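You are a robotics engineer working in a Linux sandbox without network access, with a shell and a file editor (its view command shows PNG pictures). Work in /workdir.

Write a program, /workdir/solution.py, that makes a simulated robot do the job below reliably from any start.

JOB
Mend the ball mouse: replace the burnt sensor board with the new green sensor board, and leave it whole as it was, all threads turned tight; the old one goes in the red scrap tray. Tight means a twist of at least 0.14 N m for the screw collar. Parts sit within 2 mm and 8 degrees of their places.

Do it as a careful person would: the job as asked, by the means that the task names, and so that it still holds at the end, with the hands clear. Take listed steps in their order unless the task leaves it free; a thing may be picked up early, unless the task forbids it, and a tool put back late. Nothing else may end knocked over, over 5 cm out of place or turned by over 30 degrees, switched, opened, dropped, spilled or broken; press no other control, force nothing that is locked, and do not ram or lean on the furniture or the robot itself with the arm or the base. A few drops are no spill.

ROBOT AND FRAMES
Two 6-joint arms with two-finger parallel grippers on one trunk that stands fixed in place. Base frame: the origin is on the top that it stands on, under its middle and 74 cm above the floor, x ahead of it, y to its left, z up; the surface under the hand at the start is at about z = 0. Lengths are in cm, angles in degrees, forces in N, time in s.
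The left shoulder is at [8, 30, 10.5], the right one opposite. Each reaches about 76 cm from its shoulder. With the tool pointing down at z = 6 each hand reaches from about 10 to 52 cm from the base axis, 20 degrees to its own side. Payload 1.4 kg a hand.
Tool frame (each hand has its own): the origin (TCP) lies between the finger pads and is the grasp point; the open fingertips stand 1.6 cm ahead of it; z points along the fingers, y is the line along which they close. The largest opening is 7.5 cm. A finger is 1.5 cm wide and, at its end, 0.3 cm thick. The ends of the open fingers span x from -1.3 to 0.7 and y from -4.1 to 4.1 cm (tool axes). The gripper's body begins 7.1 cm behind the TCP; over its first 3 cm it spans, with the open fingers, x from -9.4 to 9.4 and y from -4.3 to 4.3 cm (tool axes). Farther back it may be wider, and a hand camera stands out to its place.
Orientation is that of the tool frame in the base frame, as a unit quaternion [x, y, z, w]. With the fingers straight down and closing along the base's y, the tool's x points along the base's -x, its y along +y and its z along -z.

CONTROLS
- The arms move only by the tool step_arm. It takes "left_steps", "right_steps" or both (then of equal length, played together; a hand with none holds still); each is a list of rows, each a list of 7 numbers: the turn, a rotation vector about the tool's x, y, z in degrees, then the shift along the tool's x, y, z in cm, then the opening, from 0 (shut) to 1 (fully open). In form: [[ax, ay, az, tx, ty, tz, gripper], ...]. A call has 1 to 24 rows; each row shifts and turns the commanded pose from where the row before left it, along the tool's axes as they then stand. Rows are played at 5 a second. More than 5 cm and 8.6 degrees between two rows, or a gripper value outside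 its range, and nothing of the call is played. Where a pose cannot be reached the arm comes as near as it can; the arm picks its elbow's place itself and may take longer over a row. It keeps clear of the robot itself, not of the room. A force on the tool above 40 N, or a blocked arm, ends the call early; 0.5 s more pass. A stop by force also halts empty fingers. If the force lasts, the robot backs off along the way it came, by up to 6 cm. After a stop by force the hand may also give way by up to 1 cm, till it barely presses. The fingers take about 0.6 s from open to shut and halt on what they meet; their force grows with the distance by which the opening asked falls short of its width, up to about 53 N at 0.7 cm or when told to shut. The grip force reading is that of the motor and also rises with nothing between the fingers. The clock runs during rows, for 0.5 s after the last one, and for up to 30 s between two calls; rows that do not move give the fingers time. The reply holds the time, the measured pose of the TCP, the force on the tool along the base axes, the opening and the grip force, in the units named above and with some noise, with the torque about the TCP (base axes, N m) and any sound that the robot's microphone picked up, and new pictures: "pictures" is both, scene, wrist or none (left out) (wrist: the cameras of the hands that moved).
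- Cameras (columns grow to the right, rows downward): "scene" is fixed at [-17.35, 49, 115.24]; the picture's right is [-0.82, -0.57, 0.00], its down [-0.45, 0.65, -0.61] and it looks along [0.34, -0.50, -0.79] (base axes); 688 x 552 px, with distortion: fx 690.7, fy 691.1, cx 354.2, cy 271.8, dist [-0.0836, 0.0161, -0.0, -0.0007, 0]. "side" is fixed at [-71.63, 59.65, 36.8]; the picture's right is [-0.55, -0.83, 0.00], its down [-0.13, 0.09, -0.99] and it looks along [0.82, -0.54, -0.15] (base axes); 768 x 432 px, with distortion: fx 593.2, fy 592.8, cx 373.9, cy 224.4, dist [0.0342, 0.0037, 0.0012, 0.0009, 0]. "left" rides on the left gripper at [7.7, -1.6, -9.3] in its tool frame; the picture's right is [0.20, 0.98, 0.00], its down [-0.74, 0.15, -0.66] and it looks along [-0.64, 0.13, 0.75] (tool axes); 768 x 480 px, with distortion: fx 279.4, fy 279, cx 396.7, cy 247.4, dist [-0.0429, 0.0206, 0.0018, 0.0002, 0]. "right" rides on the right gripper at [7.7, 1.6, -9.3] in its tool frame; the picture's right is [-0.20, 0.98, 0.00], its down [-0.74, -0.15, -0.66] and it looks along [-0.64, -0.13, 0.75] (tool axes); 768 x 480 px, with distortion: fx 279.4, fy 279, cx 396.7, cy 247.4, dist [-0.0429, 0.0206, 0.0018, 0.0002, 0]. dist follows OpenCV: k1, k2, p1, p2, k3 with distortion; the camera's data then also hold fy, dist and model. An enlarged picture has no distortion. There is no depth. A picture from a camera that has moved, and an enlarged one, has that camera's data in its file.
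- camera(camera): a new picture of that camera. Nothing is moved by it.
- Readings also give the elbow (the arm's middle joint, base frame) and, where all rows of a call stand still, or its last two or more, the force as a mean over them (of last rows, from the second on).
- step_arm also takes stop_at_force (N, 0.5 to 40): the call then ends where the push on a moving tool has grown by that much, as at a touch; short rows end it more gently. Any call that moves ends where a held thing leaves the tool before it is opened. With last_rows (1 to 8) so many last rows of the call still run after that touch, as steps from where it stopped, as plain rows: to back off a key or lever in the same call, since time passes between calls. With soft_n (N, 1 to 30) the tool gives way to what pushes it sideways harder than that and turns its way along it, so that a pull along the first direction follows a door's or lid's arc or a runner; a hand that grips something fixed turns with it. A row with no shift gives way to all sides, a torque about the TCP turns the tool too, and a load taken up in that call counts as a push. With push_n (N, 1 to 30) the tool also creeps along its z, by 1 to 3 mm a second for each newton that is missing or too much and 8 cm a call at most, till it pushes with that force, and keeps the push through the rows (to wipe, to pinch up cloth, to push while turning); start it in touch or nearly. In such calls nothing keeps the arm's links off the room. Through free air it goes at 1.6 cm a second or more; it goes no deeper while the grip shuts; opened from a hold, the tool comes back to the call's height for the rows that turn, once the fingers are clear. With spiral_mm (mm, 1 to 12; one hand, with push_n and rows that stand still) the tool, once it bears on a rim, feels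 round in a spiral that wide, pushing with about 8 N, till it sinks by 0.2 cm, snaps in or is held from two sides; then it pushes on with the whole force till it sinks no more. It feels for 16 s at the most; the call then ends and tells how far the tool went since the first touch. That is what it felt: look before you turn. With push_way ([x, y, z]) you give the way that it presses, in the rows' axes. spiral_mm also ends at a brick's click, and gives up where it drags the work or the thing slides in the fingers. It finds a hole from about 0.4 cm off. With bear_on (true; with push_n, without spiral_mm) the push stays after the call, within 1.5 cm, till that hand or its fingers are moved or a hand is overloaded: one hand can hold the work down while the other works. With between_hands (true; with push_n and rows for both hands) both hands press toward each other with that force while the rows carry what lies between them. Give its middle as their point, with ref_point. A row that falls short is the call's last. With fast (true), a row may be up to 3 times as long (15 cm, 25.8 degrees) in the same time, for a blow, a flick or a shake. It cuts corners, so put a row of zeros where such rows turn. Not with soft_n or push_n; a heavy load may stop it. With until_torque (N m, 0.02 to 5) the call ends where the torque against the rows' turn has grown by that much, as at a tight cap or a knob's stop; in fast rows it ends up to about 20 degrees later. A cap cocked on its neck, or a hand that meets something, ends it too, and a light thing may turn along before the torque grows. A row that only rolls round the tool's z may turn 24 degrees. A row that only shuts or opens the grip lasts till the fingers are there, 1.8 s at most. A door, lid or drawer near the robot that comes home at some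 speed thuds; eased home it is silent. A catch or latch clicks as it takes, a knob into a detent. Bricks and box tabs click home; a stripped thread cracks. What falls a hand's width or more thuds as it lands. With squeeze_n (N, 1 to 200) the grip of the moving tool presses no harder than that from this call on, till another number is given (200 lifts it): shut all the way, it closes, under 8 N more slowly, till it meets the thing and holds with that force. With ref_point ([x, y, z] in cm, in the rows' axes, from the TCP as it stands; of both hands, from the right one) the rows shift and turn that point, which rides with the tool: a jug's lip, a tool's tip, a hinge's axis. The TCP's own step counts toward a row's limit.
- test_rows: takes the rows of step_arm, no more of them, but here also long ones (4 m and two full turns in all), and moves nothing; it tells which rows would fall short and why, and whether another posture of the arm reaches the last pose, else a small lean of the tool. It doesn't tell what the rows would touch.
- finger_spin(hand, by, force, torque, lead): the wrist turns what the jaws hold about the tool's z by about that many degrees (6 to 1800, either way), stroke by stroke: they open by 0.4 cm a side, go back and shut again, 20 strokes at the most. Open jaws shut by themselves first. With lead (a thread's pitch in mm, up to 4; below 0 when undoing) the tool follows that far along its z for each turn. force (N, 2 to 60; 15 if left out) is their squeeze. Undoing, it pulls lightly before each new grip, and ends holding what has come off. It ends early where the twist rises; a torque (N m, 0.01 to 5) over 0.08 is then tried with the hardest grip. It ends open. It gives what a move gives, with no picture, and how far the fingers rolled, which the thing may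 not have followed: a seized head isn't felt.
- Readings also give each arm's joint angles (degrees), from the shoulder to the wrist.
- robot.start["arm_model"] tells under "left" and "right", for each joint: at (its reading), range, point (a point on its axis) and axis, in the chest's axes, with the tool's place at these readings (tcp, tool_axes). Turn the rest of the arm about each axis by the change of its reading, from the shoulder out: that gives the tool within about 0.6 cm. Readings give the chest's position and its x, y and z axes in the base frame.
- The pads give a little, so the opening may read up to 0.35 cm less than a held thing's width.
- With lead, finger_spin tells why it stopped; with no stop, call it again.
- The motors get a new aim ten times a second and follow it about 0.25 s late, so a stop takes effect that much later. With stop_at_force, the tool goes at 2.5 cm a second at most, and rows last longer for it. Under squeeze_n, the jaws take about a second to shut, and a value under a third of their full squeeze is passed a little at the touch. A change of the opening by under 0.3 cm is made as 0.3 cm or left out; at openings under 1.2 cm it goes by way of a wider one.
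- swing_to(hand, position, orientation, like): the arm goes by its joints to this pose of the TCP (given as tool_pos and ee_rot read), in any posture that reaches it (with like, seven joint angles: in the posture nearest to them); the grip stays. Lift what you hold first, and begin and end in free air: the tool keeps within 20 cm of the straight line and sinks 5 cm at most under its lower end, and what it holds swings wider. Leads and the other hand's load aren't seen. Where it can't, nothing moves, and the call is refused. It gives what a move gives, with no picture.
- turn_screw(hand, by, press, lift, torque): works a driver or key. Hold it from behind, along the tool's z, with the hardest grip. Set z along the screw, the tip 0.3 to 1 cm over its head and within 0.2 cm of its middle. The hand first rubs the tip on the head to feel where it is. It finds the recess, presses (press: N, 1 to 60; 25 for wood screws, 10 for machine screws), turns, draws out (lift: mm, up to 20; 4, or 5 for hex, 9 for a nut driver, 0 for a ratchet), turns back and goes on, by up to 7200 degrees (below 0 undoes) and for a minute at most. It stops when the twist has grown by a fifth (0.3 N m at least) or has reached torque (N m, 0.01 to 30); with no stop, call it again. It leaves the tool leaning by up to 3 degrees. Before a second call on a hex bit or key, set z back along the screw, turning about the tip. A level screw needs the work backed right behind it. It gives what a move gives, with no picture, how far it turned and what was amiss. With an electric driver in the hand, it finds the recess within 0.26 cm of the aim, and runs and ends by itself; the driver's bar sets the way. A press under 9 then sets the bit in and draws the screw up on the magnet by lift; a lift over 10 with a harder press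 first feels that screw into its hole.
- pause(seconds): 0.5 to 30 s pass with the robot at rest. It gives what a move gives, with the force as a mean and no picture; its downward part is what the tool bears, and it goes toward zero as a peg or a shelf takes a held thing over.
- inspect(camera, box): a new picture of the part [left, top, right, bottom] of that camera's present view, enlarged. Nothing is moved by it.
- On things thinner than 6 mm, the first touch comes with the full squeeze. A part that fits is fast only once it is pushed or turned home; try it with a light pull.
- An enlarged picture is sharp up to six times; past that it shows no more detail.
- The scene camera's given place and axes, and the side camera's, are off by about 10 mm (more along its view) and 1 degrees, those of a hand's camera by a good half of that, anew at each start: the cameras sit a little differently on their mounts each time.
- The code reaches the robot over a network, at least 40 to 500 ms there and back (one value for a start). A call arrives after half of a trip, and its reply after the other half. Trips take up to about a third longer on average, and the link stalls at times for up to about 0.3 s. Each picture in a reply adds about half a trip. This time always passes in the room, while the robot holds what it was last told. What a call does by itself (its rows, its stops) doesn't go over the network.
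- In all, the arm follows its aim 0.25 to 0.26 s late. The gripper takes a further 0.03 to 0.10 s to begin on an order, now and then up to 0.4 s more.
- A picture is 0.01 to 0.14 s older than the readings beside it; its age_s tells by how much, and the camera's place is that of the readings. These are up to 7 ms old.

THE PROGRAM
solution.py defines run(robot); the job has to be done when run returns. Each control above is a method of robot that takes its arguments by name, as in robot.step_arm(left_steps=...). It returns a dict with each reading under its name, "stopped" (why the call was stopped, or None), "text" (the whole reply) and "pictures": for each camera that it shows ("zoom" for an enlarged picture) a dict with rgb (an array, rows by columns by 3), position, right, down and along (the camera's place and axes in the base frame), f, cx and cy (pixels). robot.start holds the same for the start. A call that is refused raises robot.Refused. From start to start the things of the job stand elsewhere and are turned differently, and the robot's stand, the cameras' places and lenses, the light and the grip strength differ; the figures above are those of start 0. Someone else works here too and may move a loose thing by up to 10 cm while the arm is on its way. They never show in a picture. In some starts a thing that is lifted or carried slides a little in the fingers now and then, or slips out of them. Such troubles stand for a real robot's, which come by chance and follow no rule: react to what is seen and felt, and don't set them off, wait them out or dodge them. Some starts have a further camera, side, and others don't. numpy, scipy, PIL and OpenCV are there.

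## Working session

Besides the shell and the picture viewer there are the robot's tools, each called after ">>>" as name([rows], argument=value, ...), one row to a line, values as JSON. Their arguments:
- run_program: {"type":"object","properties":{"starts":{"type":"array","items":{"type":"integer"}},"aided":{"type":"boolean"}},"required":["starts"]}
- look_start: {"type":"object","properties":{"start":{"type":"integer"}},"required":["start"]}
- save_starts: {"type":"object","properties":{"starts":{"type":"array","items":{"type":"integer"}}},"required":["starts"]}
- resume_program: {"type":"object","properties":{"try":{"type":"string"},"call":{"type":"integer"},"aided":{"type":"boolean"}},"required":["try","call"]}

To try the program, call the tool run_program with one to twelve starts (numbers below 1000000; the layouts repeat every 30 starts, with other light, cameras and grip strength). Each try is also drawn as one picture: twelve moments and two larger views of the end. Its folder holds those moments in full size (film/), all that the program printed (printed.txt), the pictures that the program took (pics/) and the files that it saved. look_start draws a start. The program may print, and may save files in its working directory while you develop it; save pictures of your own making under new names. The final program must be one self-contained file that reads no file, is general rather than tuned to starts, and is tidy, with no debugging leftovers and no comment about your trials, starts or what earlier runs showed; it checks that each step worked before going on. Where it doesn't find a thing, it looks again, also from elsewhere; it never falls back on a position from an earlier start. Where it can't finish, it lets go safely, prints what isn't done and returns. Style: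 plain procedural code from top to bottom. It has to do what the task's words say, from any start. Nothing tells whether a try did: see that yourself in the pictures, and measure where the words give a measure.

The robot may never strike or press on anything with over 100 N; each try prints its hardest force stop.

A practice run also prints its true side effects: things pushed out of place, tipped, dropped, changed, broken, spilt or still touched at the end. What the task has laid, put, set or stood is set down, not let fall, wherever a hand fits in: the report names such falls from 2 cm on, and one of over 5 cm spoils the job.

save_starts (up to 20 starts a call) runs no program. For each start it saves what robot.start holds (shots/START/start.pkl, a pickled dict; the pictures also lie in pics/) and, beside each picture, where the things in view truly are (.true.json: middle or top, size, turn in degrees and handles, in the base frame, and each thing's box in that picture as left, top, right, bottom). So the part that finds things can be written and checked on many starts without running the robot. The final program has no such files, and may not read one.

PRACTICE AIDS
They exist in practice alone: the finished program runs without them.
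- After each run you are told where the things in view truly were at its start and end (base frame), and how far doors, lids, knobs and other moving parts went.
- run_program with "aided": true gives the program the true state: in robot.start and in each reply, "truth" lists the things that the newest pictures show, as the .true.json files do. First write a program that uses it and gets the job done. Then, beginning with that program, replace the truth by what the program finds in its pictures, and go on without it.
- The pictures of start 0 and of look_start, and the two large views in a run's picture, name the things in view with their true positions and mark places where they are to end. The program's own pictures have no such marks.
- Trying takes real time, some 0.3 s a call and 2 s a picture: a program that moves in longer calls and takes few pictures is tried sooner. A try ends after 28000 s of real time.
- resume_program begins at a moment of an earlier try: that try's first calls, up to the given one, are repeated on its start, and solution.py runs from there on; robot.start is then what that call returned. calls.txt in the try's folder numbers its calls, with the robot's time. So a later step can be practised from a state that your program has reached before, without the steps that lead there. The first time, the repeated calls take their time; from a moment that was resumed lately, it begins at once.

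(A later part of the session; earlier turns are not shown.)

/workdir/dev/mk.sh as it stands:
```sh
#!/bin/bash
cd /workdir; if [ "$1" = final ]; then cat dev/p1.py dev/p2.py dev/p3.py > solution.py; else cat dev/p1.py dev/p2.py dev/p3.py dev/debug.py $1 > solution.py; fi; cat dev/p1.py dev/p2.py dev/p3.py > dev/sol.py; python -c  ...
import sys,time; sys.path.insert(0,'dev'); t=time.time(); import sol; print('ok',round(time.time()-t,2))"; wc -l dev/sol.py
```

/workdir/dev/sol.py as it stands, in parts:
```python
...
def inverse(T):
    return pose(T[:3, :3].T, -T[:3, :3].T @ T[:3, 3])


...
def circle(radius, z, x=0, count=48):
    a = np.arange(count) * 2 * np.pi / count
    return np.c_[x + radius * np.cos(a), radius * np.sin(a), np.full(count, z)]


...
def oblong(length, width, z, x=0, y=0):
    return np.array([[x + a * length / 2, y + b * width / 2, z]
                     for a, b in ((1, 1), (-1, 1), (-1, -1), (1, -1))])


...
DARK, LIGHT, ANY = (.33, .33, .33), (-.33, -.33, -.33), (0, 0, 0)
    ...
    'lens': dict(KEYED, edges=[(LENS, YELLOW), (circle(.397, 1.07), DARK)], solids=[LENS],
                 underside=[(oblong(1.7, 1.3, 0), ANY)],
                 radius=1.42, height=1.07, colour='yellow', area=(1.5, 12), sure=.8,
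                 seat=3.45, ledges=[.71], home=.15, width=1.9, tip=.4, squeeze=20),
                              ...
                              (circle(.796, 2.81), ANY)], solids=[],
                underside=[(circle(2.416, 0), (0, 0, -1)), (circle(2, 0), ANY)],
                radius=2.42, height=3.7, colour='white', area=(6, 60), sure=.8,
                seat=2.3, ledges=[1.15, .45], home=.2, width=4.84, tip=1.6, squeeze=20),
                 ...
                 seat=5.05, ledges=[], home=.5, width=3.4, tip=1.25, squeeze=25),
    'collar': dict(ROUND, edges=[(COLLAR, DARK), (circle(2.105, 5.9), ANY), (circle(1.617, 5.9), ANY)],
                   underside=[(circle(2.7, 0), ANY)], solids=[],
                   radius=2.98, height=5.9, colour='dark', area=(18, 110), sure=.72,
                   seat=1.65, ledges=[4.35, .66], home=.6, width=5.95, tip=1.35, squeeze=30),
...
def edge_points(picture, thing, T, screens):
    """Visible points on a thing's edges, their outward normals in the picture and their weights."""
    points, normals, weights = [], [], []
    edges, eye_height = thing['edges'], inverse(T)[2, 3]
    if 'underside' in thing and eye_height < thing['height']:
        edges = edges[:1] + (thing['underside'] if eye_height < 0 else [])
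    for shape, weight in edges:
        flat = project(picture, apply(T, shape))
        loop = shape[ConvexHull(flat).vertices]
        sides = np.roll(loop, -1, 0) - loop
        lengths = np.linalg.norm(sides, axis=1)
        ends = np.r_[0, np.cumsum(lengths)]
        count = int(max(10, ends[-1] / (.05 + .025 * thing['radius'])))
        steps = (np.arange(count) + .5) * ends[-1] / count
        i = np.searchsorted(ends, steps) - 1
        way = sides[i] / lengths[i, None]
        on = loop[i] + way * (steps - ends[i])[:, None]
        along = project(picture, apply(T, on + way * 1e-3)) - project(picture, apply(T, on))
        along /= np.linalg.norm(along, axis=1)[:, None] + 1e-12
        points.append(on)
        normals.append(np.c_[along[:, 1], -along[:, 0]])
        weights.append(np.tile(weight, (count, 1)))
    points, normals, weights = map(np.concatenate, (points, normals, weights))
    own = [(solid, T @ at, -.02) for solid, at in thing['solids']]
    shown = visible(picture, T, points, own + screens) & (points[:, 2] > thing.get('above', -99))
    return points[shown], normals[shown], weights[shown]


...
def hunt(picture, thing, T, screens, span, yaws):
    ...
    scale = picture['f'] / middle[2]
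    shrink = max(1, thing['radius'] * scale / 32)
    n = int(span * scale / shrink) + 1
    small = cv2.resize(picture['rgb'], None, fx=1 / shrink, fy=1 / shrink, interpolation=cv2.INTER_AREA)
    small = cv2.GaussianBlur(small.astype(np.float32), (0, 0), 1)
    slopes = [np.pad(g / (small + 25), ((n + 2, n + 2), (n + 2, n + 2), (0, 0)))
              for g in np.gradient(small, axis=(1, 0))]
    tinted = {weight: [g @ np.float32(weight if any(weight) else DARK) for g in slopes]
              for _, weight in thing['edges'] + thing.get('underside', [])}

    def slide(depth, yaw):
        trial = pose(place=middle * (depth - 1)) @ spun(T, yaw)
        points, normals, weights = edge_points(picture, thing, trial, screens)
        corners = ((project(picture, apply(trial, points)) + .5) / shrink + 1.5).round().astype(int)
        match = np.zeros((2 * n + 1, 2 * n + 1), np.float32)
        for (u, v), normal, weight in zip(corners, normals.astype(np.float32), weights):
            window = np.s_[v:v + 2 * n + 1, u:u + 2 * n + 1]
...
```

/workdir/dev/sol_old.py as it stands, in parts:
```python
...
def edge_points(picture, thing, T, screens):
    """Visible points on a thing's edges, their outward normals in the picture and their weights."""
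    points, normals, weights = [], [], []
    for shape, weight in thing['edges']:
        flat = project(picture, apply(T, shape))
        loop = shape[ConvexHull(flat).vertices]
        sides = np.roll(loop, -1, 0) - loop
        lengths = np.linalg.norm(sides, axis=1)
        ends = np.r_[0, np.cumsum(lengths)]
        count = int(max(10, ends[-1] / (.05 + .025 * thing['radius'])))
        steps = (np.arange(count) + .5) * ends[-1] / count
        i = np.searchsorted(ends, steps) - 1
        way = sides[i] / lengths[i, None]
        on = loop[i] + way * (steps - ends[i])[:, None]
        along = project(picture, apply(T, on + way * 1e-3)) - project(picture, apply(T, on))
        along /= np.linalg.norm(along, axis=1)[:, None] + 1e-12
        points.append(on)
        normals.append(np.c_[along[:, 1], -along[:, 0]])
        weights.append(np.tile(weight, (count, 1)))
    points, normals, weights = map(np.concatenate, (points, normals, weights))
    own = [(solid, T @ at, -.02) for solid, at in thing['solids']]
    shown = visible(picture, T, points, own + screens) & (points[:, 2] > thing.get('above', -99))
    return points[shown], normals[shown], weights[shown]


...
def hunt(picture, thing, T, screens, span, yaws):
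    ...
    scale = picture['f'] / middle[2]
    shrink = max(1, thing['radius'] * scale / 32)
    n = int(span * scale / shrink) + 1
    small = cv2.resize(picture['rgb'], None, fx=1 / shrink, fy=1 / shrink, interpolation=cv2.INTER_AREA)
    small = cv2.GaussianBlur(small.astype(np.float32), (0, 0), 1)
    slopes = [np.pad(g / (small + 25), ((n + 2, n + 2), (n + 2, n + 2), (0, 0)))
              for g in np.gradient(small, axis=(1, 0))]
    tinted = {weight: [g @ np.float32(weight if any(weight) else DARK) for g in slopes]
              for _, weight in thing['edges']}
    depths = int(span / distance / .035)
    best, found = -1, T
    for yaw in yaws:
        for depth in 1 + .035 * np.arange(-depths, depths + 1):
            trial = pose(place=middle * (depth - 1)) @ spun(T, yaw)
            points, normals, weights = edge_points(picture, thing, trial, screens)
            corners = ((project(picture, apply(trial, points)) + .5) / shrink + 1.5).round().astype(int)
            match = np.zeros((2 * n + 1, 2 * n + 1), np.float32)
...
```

>>> run_program(starts=[130,131,132,133,134])

```text
start 130: the program ran to its end; ended at 613 s after 367 calls; force stops 0; side effects: none; picture: runs/029_start130/film.png
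truly, at the start (base frame, cm): green sensor board middle [32.0, 28.2, 1.6], turned -94.0 degrees; red ball middle [25.8, 6.0, 6.7], turned -90.0 degrees; screw collar middle [25.8, 6.0, 4.6], turned -90.0 degrees; red scrap tray top [23.7, -11.0, 0.4], turned -78.0 degrees; sensor rest middle [32.0, 28.2, 0.6], turned -94.0 degrees; ball ring middle [23.8, 25.0, 0.3], turned -90.0 degrees; leaflet middle [52.3, 12.5, 13.3], turned -94.0 degrees; scrap tray middle [23.7, -11.0, 1.4], turned -78.0 degrees; mouse base middle [25.8, 6.0, 1.9], turned -90.0 degrees; black ball seat middle [21.3, -64.0, 1.1], turned -94.0 degrees
truly, at the end (base frame, cm): green sensor board middle [32.0, 28.1, 1.6], turned -94.0 degrees; yellow lens middle [25.8, 5.9, 4.0], turned -90.0 degrees; bearing cup middle [34.2, 18.1, 2.3], turned 63.0 degrees; red ball middle [23.8, 25.0, 1.8], turned -60.0 degrees; screw collar middle [21.7, 40.8, 3.0], turned 78.0 degrees; burnt sensor board middle [25.8, 5.9, 3.7], turned -90.0 degrees; red scrap tray top [23.7, -11.0, 0.4], turned -78.0 degrees; ball ring middle [23.8, 25.0, 0.3], turned -90.0 degrees; sensor rest middle [32.0, 28.2, 0.6], turned -94.0 degrees; scrap tray middle [23.7, -11.0, 1.4], turned -78.0 degrees; mouse base middle [25.8, 6.0, 1.9], turned -90.0 degrees; volume knob middle [28.8, 59.5, 0.8], turned -90.0 degrees; leaflet middle [52.3, 12.5, 13.3], turned -94.0 degrees; black ball seat middle [21.3, -64.0, 1.1], turned -94.0 degrees; thumb nut middle [35.8, 63.5, 0.6], turned -90.0 degrees; screw vial middle [11.8, -64.0, 2.0], turned -84.0 degrees
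once more: the collar was let fall
once more: the cup was let fall
stopped: the cup is not to be found; not done: take the cup off, take the lens off, put the burnt board in the tray, fit the green board, fit the lens, fit the cup, put the ball back, screw the collar tight
real time 747 cpu 173

start 131: the program ran to its end; ended at 920 s after 757 calls; force stops 7, the hardest at 44 N; side effects: none; picture: runs/029_start131/film.png
truly, at the start (base frame, cm): green sensor board middle [38.3, 19.3, 1.6], turned -120.0 degrees; red ball middle [30.8, 1.0, 6.7], turned -90.0 degrees; screw collar middle [30.8, 1.0, 4.6], turned -90.0 degrees; red scrap tray top [30.5, -19.6, 0.4], turned -75.0 degrees; sensor rest middle [38.3, 19.3, 0.6], turned -120.0 degrees; scrap tray middle [30.5, -19.6, 1.4], turned -75.0 degrees; ball ring middle [28.8, 20.0, 0.3], turned -90.0 degrees; volume knob middle [33.8, 54.5, 0.8], turned -90.0 degrees; thumb nut middle [40.8, 58.5, 0.6], turned -90.0 degrees; mouse base middle [30.8, 1.0, 1.9], turned -90.0 degrees; leaflet middle [54.1, 0.3, 13.3], turned -88.0 degrees
truly, at the end (base frame, cm): green sensor board middle [30.8, 0.9, 3.7], turned -90.0 degrees; yellow lens middle [32.4, 13.4, 0.5], turned -89.0 degrees; bearing cup middle [14.2, 7.2, 2.4], turned -144.0 degrees; red ball middle [28.9, 19.3, 1.8], turned 110.0 degrees; screw collar middle [21.6, 14.7, 3.0], turned -138.0 degrees; burnt sensor board middle [30.5, -19.9, 0.8], turned -75.0 degrees; red scrap tray top [30.5, -19.6, 0.4], turned -75.0 degrees; scrap tray middle [30.5, -19.6, 1.4], turned -75.0 degrees; ball ring middle [28.9, 19.3, 0.3], turned -92.0 degrees; sensor rest middle [38.3, 19.3, 0.6], turned -120.0 degrees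; mouse base middle [30.8, 1.0, 1.9], turned -90.0 degrees; black ball seat middle [26.3, -69.0, 1.1], turned -94.0 degrees; leaflet middle [55.1, 0.3, 13.3], turned -91.0 degrees
once more: the collar was let fall
once more: the left hand cannot get there
once more: the left hand cannot get there
once more: the cup was let fall
once more: the lens was let fall
once more: the place for the lens is taken
once more: the lens was let fall
once more: the left hand met something
once more: the lens needs another grip
once more: the left hand met something
once more: the left hand met something
once more: the left hand met something
once more: the left hand met something
once more: the left hand met something
once more: the left hand met something
once more: the left hand met something
stopped: a step failed again and again; not done: fit the lens, fit the cup, put the ball back, screw the collar tight
real time 1068 cpu 174

start 132: the program ran to its end; ended at 1754 s after 1225 calls; force stops 1, the hardest at 44 N; side effects: none; picture: runs/029_start132/film.png
truly, at the start (base frame, cm): green sensor board middle [37.9, 19.8, 1.6], turned -68.0 degrees; red ball middle [30.8, 1.0, 6.7], turned -90.0 degrees; screw collar middle [30.8, 1.0, 4.6], turned -90.0 degrees; red scrap tray top [30.1, -17.0, 0.4], turned -124.0 degrees; sensor rest middle [37.9, 19.8, 0.6], turned -68.0 degrees; ball ring middle [28.8, 20.0, 0.3], turned -90.0 degrees; scrap tray middle [30.1, -17.0, 1.4], turned -124.0 degrees; leaflet middle [55.5, 7.6, 13.3], turned -89.0 degrees; volume knob middle [33.8, 54.5, 0.8], turned -90.0 degrees; thumb nut middle [40.8, 58.5, 0.6], turned -90.0 degrees; mouse base middle [30.8, 1.0, 1.9], turned -90.0 degrees
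truly, at the end (base frame, cm): 
once more: a place is out of reach
once more: the cup was let fall
once more: the cup is not in its place
once more: the cup is not in its place
once more: the right hand cannot get there
once more: the lens was let fall
once more: the left hand cannot get there
once more: the lens is not in its place
once more: the lens was let fall
once more: the cup was let fall
once more: the right hand met something
once more: the right hand cannot get there
once more: the cup needs another grip
once more: the cup needs another grip
once more: the cup needs another grip
once more: the cup needs another grip
once more: the cup needs another grip
once more: the cup does not go in
once more: the cup does not go in
stopped: a step failed again and again; not done: fit the cup, put the ball back, screw the collar tight
real time 2136 cpu 202

start 133: the program ran to its end; ended at 889 s after 871 calls; force stops 0; side effects: none; picture: runs/029_start133/film.png
truly, at the start (base frame, cm): green sensor board middle [38.2, 16.6, 1.6], turned -99.0 degrees; red ball middle [25.8, 6.0, 6.7], turned -90.0 degrees; screw collar middle [25.8, 6.0, 4.6], turned -90.0 degrees; red scrap tray top [21.0, -13.5, 0.4], turned -118.0 degrees; sensor rest middle [38.2, 16.6, 0.6], turned -99.0 degrees; ball ring middle [23.8, 25.0, 0.3], turned -90.0 degrees; scrap tray middle [21.0, -13.5, 1.4], turned -118.0 degrees; mouse base middle [25.8, 6.0, 1.9], turned -90.0 degrees; leaflet middle [55.7, 3.7, 13.3], turned -93.0 degrees; thumb nut middle [35.8, 63.5, 0.6], turned -90.0 degrees; black ball seat middle [21.3, -64.0, 1.1], turned -94.0 degrees
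truly, at the end (base frame, cm): bearing cup middle [25.7, 6.0, 4.2], turned -114.0 degrees; red ball middle [25.7, 6.0, 6.7], turned -90.0 degrees; screw collar middle [25.8, 6.0, 4.6], turned 5.0 degrees; burnt sensor board middle [21.2, -13.4, 0.8], turned -28.0 degrees; red scrap tray top [21.0, -13.5, 0.4], turned -118.0 degrees; ball ring middle [23.7, 25.1, 0.3], turned -90.0 degrees; scrap tray middle [21.0, -13.5, 1.4], turned -118.0 degrees; sensor rest middle [38.2, 16.6, 0.6], turned -99.0 degrees; volume knob middle [28.8, 59.5, 0.8], turned -90.0 degrees; mouse base middle [25.8, 6.0, 1.9], turned -90.0 degrees; black ball seat middle [21.3, -64.0, 1.1], turned -94.0 degrees; thumb nut middle [35.8, 63.5, 0.6], turned -90.0 degrees; screw vial middle [11.8, -64.0, 2.0], turned -84.0 degrees; leaflet middle [55.7, 3.7, 13.3], turned -93.0 degrees
once more: the collar was let fall
once more: the collar is not in its place
once more: a place is out of reach
once more: the lens was let fall
once more: the lens was let fall
once more: the lens needs another grip
once more: the lens needs another grip
once more: the cup was not where it was expected
once more: a place is out of reach
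once more: the collar was let fall
once more: the collar was not where it was expected
once more: the collar needs another grip
real time 1096 cpu 118

start 134: the program ran to its end; ended at 1648 s after 1480 calls; force stops 1, the hardest at 40 N; side effects: none; picture: runs/029_start134/film.png
truly, at the start (base frame, cm): green sensor board middle [39.6, 18.6, 1.6], turned -64.0 degrees; red ball middle [30.8, 1.0, 6.7], turned -90.0 degrees; screw collar middle [30.8, 1.0, 4.6], turned -90.0 degrees; red scrap tray top [27.5, -24.2, 0.4], turned -109.0 degrees; sensor rest middle [39.6, 18.6, 0.6], turned -64.0 degrees; scrap tray middle [27.5, -24.2, 1.4], turned -109.0 degrees; ball ring middle [28.8, 20.0, 0.3], turned -90.0 degrees; volume knob middle [33.8, 54.5, 0.8], turned -90.0 degrees; thumb nut middle [40.8, 58.5, 0.6], turned -90.0 degrees; mouse base middle [30.8, 1.0, 1.9], turned -90.0 degrees; leaflet middle [58.0, 2.2, 13.3], turned -85.0 degrees
truly, at the end (base frame, cm): green sensor board middle [30.8, 1.1, 3.7], turned -89.0 degrees; yellow lens middle [30.8, 1.1, 4.0], turned -89.0 degrees; bearing cup middle [30.7, 1.1, 4.2], turned 137.0 degrees; red ball middle [30.7, 1.1, 6.7], turned 82.0 degrees; screw collar middle [30.7, 1.1, 4.6], turned 132.0 degrees; burnt sensor board middle [27.5, -24.6, 0.8], turned -79.0 degrees; red scrap tray top [27.5, -24.2, 0.4], turned -109.0 degrees; scrap tray middle [27.5, -24.2, 1.4], turned -109.0 degrees; ball ring middle [26.7, 21.3, 0.3], turned -91.0 degrees; sensor rest middle [39.6, 18.6, 0.6], turned -64.0 degrees; volume knob middle [33.8, 54.5, 0.8], turned -90.0 degrees; thumb nut middle [40.8, 58.5, 0.6], turned -90.0 degrees; mouse base middle [30.7, 1.1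, 1.9], turned -89.0 degrees; black ball seat middle [26.3, -69.0, 1.1], turned -94.0 degrees; screw vial middle [16.8, -69.0, 2.0], turned -84.0 degrees; leaflet middle [58.0, 2.2, 13.3], turned -85.0 degrees
once more: the collar was let fall
once more: the left hand cannot get there
once more: the collar is not in its place
once more: the cup was let fall
once more: the cup is not in its place
once more: the left hand cannot get there
once more: the cup is not in its place
once more: the cup is not in its place
once more: the lens was let fall
once more: the lens was let fall
once more: the lens needs another grip
once more: the lens needs another grip
once more: the lens needs another grip
once more: the left hand met something
once more: the lens needs another grip
once more: the lens needs another grip
once more: the cup was let fall
once more: the cup needs another grip
once more: the cup needs another grip
once more: the cup needs another grip
once more: the cup needs another grip
once more: the collar was let fall
once more: the collar needs another grip
once more: the collar needs another grip
real time 2230 cpu 402
```

```bash
cd /workdir; cat > /tmp/tl.sh <<'EOF'
#!/bin/bash
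# timeline of a stress run
grep -E "DROPPING|SEARCHED|GRASP|let go|once more|STOPPED|stopped:" runs/$1/dbg.txt | sed -E 's/ [0-9]+s\]/]/; s/PRINT once more://; s/ yaw [-0-9.]+ lean/ lean/; s/STOPPED.*/STOP/; s/ False$//; s/  +/ /g' | awk -v a=${2:-0} -v b=${3:-99999} '{n=substr($1,2)+0; if(n>=a&&n<=b) print}' | cut -c1-90
EOF
chmod +x /tmp/tl.sh; /tmp/tl.sh 029_start131; echo; /tmp/tl.sh 029_start130 150
```

```text
[87] GRASP collar table left tilt 0 yaw 60
[126] DROPPING collar [17.77 10.96 14.45] lean 65.4
[136] SEARCHED collar [13.6 29.18 3.09] lean 90.7
[136] the collar was let fall
[136] GRASP collar table left tilt 25 yaw 102
[182] the left hand cannot get there
[192] the left hand cannot get there
[206] let go [19.58 13.89 1.57] lean 30.5
[215] SEARCHED collar [21.33 14.36 0.25] lean 0.4
[215] GRASP ball ring left tilt 0 yaw -151
[268] let go [27.38 19.52 0.12] lean 1.4
[271] GRASP cup table left tilt 0 yaw -150
[316] DROPPING cup [31.55 33.24 8.7 ] lean 75.1
[321] SEARCHED cup [25.08 28.44 3.45] lean 177.4
[321] the cup was let fall
[321] GRASP cup table left tilt 25 yaw -61
[345] let go [13.01 6.66 4.18] lean 110.8
[378] SEARCHED cup [ 4.95 -18.28 1.9 ] lean 33.1
[378] GRASP lens table right tilt 0 yaw 90
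[405] DROPPING lens [17.67 3.31 8.05] lean 74.8
[418] SEARCHED lens [12.27 -0.05 0.6 ] lean 88.1
[418] the lens was let fall
[418] GRASP lens table left tilt 12 yaw 34
[436] the place for the lens is taken
[452] let go [31.78 29.11 0.49] lean 36.5
[454] GRASP burnt board tray right tilt 0 yaw 90
[513] let go [ 31.75 -20.22 0.28] lean 0.9
[516] GRASP green board mouse left tilt 0 yaw -121
[568] let go [29.2 0.48 3.33] lean 0.3
[571] GRASP lens mouse left tilt 0 yaw 61
[588] DROPPING lens [30.52 31.07 10.24] lean 73.9
[593] SEARCHED lens [32.85 21.8 0.76] lean 168.8
[593] the lens was let fall
[593] GRASP lens mouse left tilt 25 yaw -23
[598] STOP
[598] the left hand met something
[598] GRASP lens mouse left tilt 0 yaw -23
[634] let go [30.99 13.35 1.35] lean 134.9
[643] SEARCHED lens [31.21 12.9 0.89] lean 179.0
[643] the lens needs another grip
[643] GRASP lens mouse left tilt 25 yaw 91
[664] STOP
[664] the left hand met something
[664] GRASP lens mouse left tilt 25 yaw 89
[677] STOP
[677] the left hand met something
[677] GRASP lens mouse left tilt 25 yaw 90
[683] STOP
[683] the left hand met something
[683] GRASP lens mouse left tilt 25 yaw 88
[696] STOP
[696] the left hand met something
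[696] GRASP lens mouse left tilt 25 yaw 88
[709] STOP
[709] the left hand met something
[709] GRASP lens mouse left tilt 25 yaw 90
[732] STOP
[732] the left hand met something
[732] GRASP lens mouse left tilt 25 yaw 89
[755] STOP
[755] the left hand met something
[755] PRINT stopped: a step failed again and again; not done: fit the lens, fit the cup, p

[161] let go [22.73 40.47 0.99] lean 23.9
[168] SEARCHED collar [21.42 41.24 0.05] lean 1.2
[168] GRASP ball ring left tilt 0 yaw -149
[202] let go [23.86 25.57 0.28] lean 2.3
[205] GRASP cup table left tilt 0 yaw -149
[248] DROPPING cup [36.6 43.77 7.9 ] lean 74.5
[256] SEARCHED cup [31.3 34.95 3.54] lean 179.4
[256] the cup was let fall
[256] GRASP cup table left tilt 25 yaw -90
[284] let go [34.49 18.88 3.46] lean 109.6
[366] PRINT stopped: the cup is not to be found; not done: take the cup off, take the lens
```

```bash
cd /workdir && awk '{n=substr($1,2)+0; if((n>=593&&n<=599)||(n>=643&&n<=665)) print}' runs/029_start131/dbg.txt | cut -c1-190; echo; /tmp/tl.sh 029_start132 700
```

```text
[593 723s] sight left lens 2.5 True q 0.95 [32.85 21.8   0.76] yaw -23.2 lean 168.8
[593 723s] SEARCHED lens [32.85 21.8   0.76] yaw -23.2 lean 168.8 False
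[593 723s] PRINT once more: the lens was let fall
[593 723s] GRASP lens mouse left tilt 25 yaw -23
[595 735s] travel left [33.68 21.4   9.26] goal [33.65 21.46  5.62]
[596 735s] sight left lens 2.5 True q 0.98 [32.67 21.64  0.86] yaw -23.3 lean 179.5
[597 735s] TEXT ['the left forearm leant on something, up to 14 N']
[598 737s] STOPPED stopped in row 1 (left hand): the arm was blocked; the commanded pose is now the measured one
[598 737s] TEXT ['the left forearm leant on something, up to 10 N', 'stops so far: 1', 'stopped in row 1 (left hand): the arm was blocked; the commanded pose is now the measured one']
[598 738s] PRINT once more: the left hand met something
[598 738s] GRASP lens mouse left tilt 0 yaw -23
[599 738s] TEXT ['stops so far: 1']
[643 793s] sight left lens 2.5 True q 0.94 [31.21 12.9   0.89] yaw -89.5 lean 179.0
[643 793s] SEARCHED lens [31.21 12.9   0.89] yaw -89.5 lean 179.0 False
[643 793s] PRINT once more: the lens needs another grip
[643 793s] GRASP lens mouse left tilt 25 yaw 91
[644 793s] TEXT ['stops so far: 1']
[645 803s] TEXT ['stops so far: 1']
[645 808s] travel left [31.23 13.71  6.55] goal [31.21 13.67  5.57]
[646 808s] sight left lens 2.5 True q 0.87 [31.18 12.81  1.08] yaw -89.5 lean 177.4
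[647 808s] TEXT ['stops so far: 1']
[648 810s] sight left lens 0.6 True q 0.75 [31.16 12.84  1.1 ] yaw -89.7 lean 176.9
[649 810s] TEXT ['stops so far: 1']
[650 811s] TEXT ['stops so far: 1']
[651 812s] TEXT ['stops so far: 1']
[652 813s] TEXT ['stops so far: 1']
[653 814s] TEXT ['stops so far: 1']
[654 815s] TEXT ['stops so far: 1']
[655 816s] sight left lens 0.4 True q 0.82 [30.97 12.71  0.68] yaw -90.1 lean 177.8
[656 816s] TEXT ['stops so far: 1']
[657 817s] TEXT ['stops so far: 1']
[658 818s] TEXT ['stops so far: 1']
[659 819s] TEXT ['stops so far: 1']
[660 820s] TEXT ['stops so far: 1']
[661 821s] TEXT ['stops so far: 1']
[662 822s] sight left lens 0.4 True q 0.80 [30.61 12.82  0.08] yaw -90.2 lean 177.2
[663 822s] TEXT ['stops so far: 1']
[664 823s] STOPPED stopped in row 1 (left hand): the force on the tool passed its limit at 42 N (the readings are from after the stop); the commanded pose is now the measured one
[664 823s] TEXT ['stops so far: 2, the hardest at 42 N', 'stopped in row 1 (left hand): the force on the tool passed its limit at 42 N (the readings are from after the stop); the commanded p
[664 824s] PRINT once more: the left hand met something
[664 824s] GRASP lens mouse left tilt 25 yaw 89
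[665 824s] TEXT ['stops so far: 2, the hardest at 42 N']

[716] let go [19.59 -5.35 3.91] lean 124.9
[726] SEARCHED cup [17.89 -2.15 3.83] lean 179.6
[726] the cup needs another grip
[726] GRASP cup mouse right tilt 25 yaw -120
[757] let go [19.72 -5.57 3.25] lean 110.7
[761] SEARCHED cup [18.64 -3.85 2.39] lean 89.8
[761] the cup needs another grip
[761] GRASP cup mouse right tilt 25 yaw 2
[795] let go [19.3 -4.8 1.11] lean 30.3
[799] SEARCHED cup [18.59 -4.86 3.73] lean 179.7
[799] the cup needs another grip
[799] GRASP cup mouse right tilt 25 yaw -120
[831] let go [19.84 -5.55 3.38] lean 110.3
[835] SEARCHED cup [18.88 -3.75 2.38] lean 89.7
[835] the cup needs another grip
[835] GRASP cup mouse right tilt 25 yaw 1
[868] let go [19.13 -4.48 0.68] lean 20.2
[870] the cup needs another grip
[870] GRASP cup mouse right tilt 0 yaw -30
[1045] the cup does not go in
[1203] the cup does not go in
[1203] PRINT stopped: a step failed again and again; not done: fit the cup, put the ball b
[1221] let go [17.03 -5.94 0.13] lean 0.3
```

```bash
cd /workdir && mkdir -p dev/righting && cp dev/p[123].py dev/righting/ && for i in 1 2 3; do cp /tmp/p${i}_028.py dev/p$i.py; done && python - <<'EOF'
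def sub(f, a, b):
    s=open(f).read()
    assert s.count(a)==1, (f,a,s.count(a))
    open(f,'w').write(s.replace(a,b))
sub('dev/p1.py',"                 underside=[(oblong(1.7, 1.3, 0), ANY)],\n","")
sub('dev/p1.py',"                underside=[(circle(2.416, 0), (0, 0, -1)), (circle(2, 0), ANY)],\n","")
sub('dev/p1.py',"""(circle(1.617, 5.9), ANY)],
                   underside=[(circle(2.7, 0), ANY)], solids=[],
                   radius""","""(circle(1.617, 5.9), ANY)], solids=[],
                   radius""")
sub('dev/p1.py',"""    edges, eye_height = thing['edges'], inverse(T)[2, 3]
    if 'underside' in thing and eye_height < thing['height']:
        edges = edges[:1] + (thing['underside'] if eye_height < 0 else [])
    for shape, weight in edges:
""","""    for shape, weight in thing['edges']:
""")
sub('dev/p1.py',"for _, weight in thing['edges'] + thing.get('underside', [])}","for _, weight in thing['edges']}")
EOF
grep -n "wobble" dev/p2.py; dev/mk.sh; awk 'length>120{print FILENAME": "FNR}' dev/p[123].py; python -m pyflakes dev/sol.py 2>&1 | head; grep -h "TEXT" runs/02[78]_start*/dbg.txt | sed -E 's/^\[[0-9]+ [0-9]+s\] //; s/[0-9.]+/N/g' | cut -c1-170 | sort | uniq -c | sort -rn | head -12
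```

```text
280:    wobble = .5 + .006 * travelled[5]
281:    if name != arm['landmark'] or np.abs(misfit(errors)[3:] / [wobble, wobble, 1.5]).max() > 1:
ok 0.35
1379 dev/sol.py
python3.13: No module named pyflakes
     19 TEXT ['stopped in row N (left hand): the torque grew by the amount asked; the commanded pose is now the measured one']
      5 TEXT ['stopped in row N (right hand): the torque grew by the amount asked; the commanded pose is now the measured one']
```

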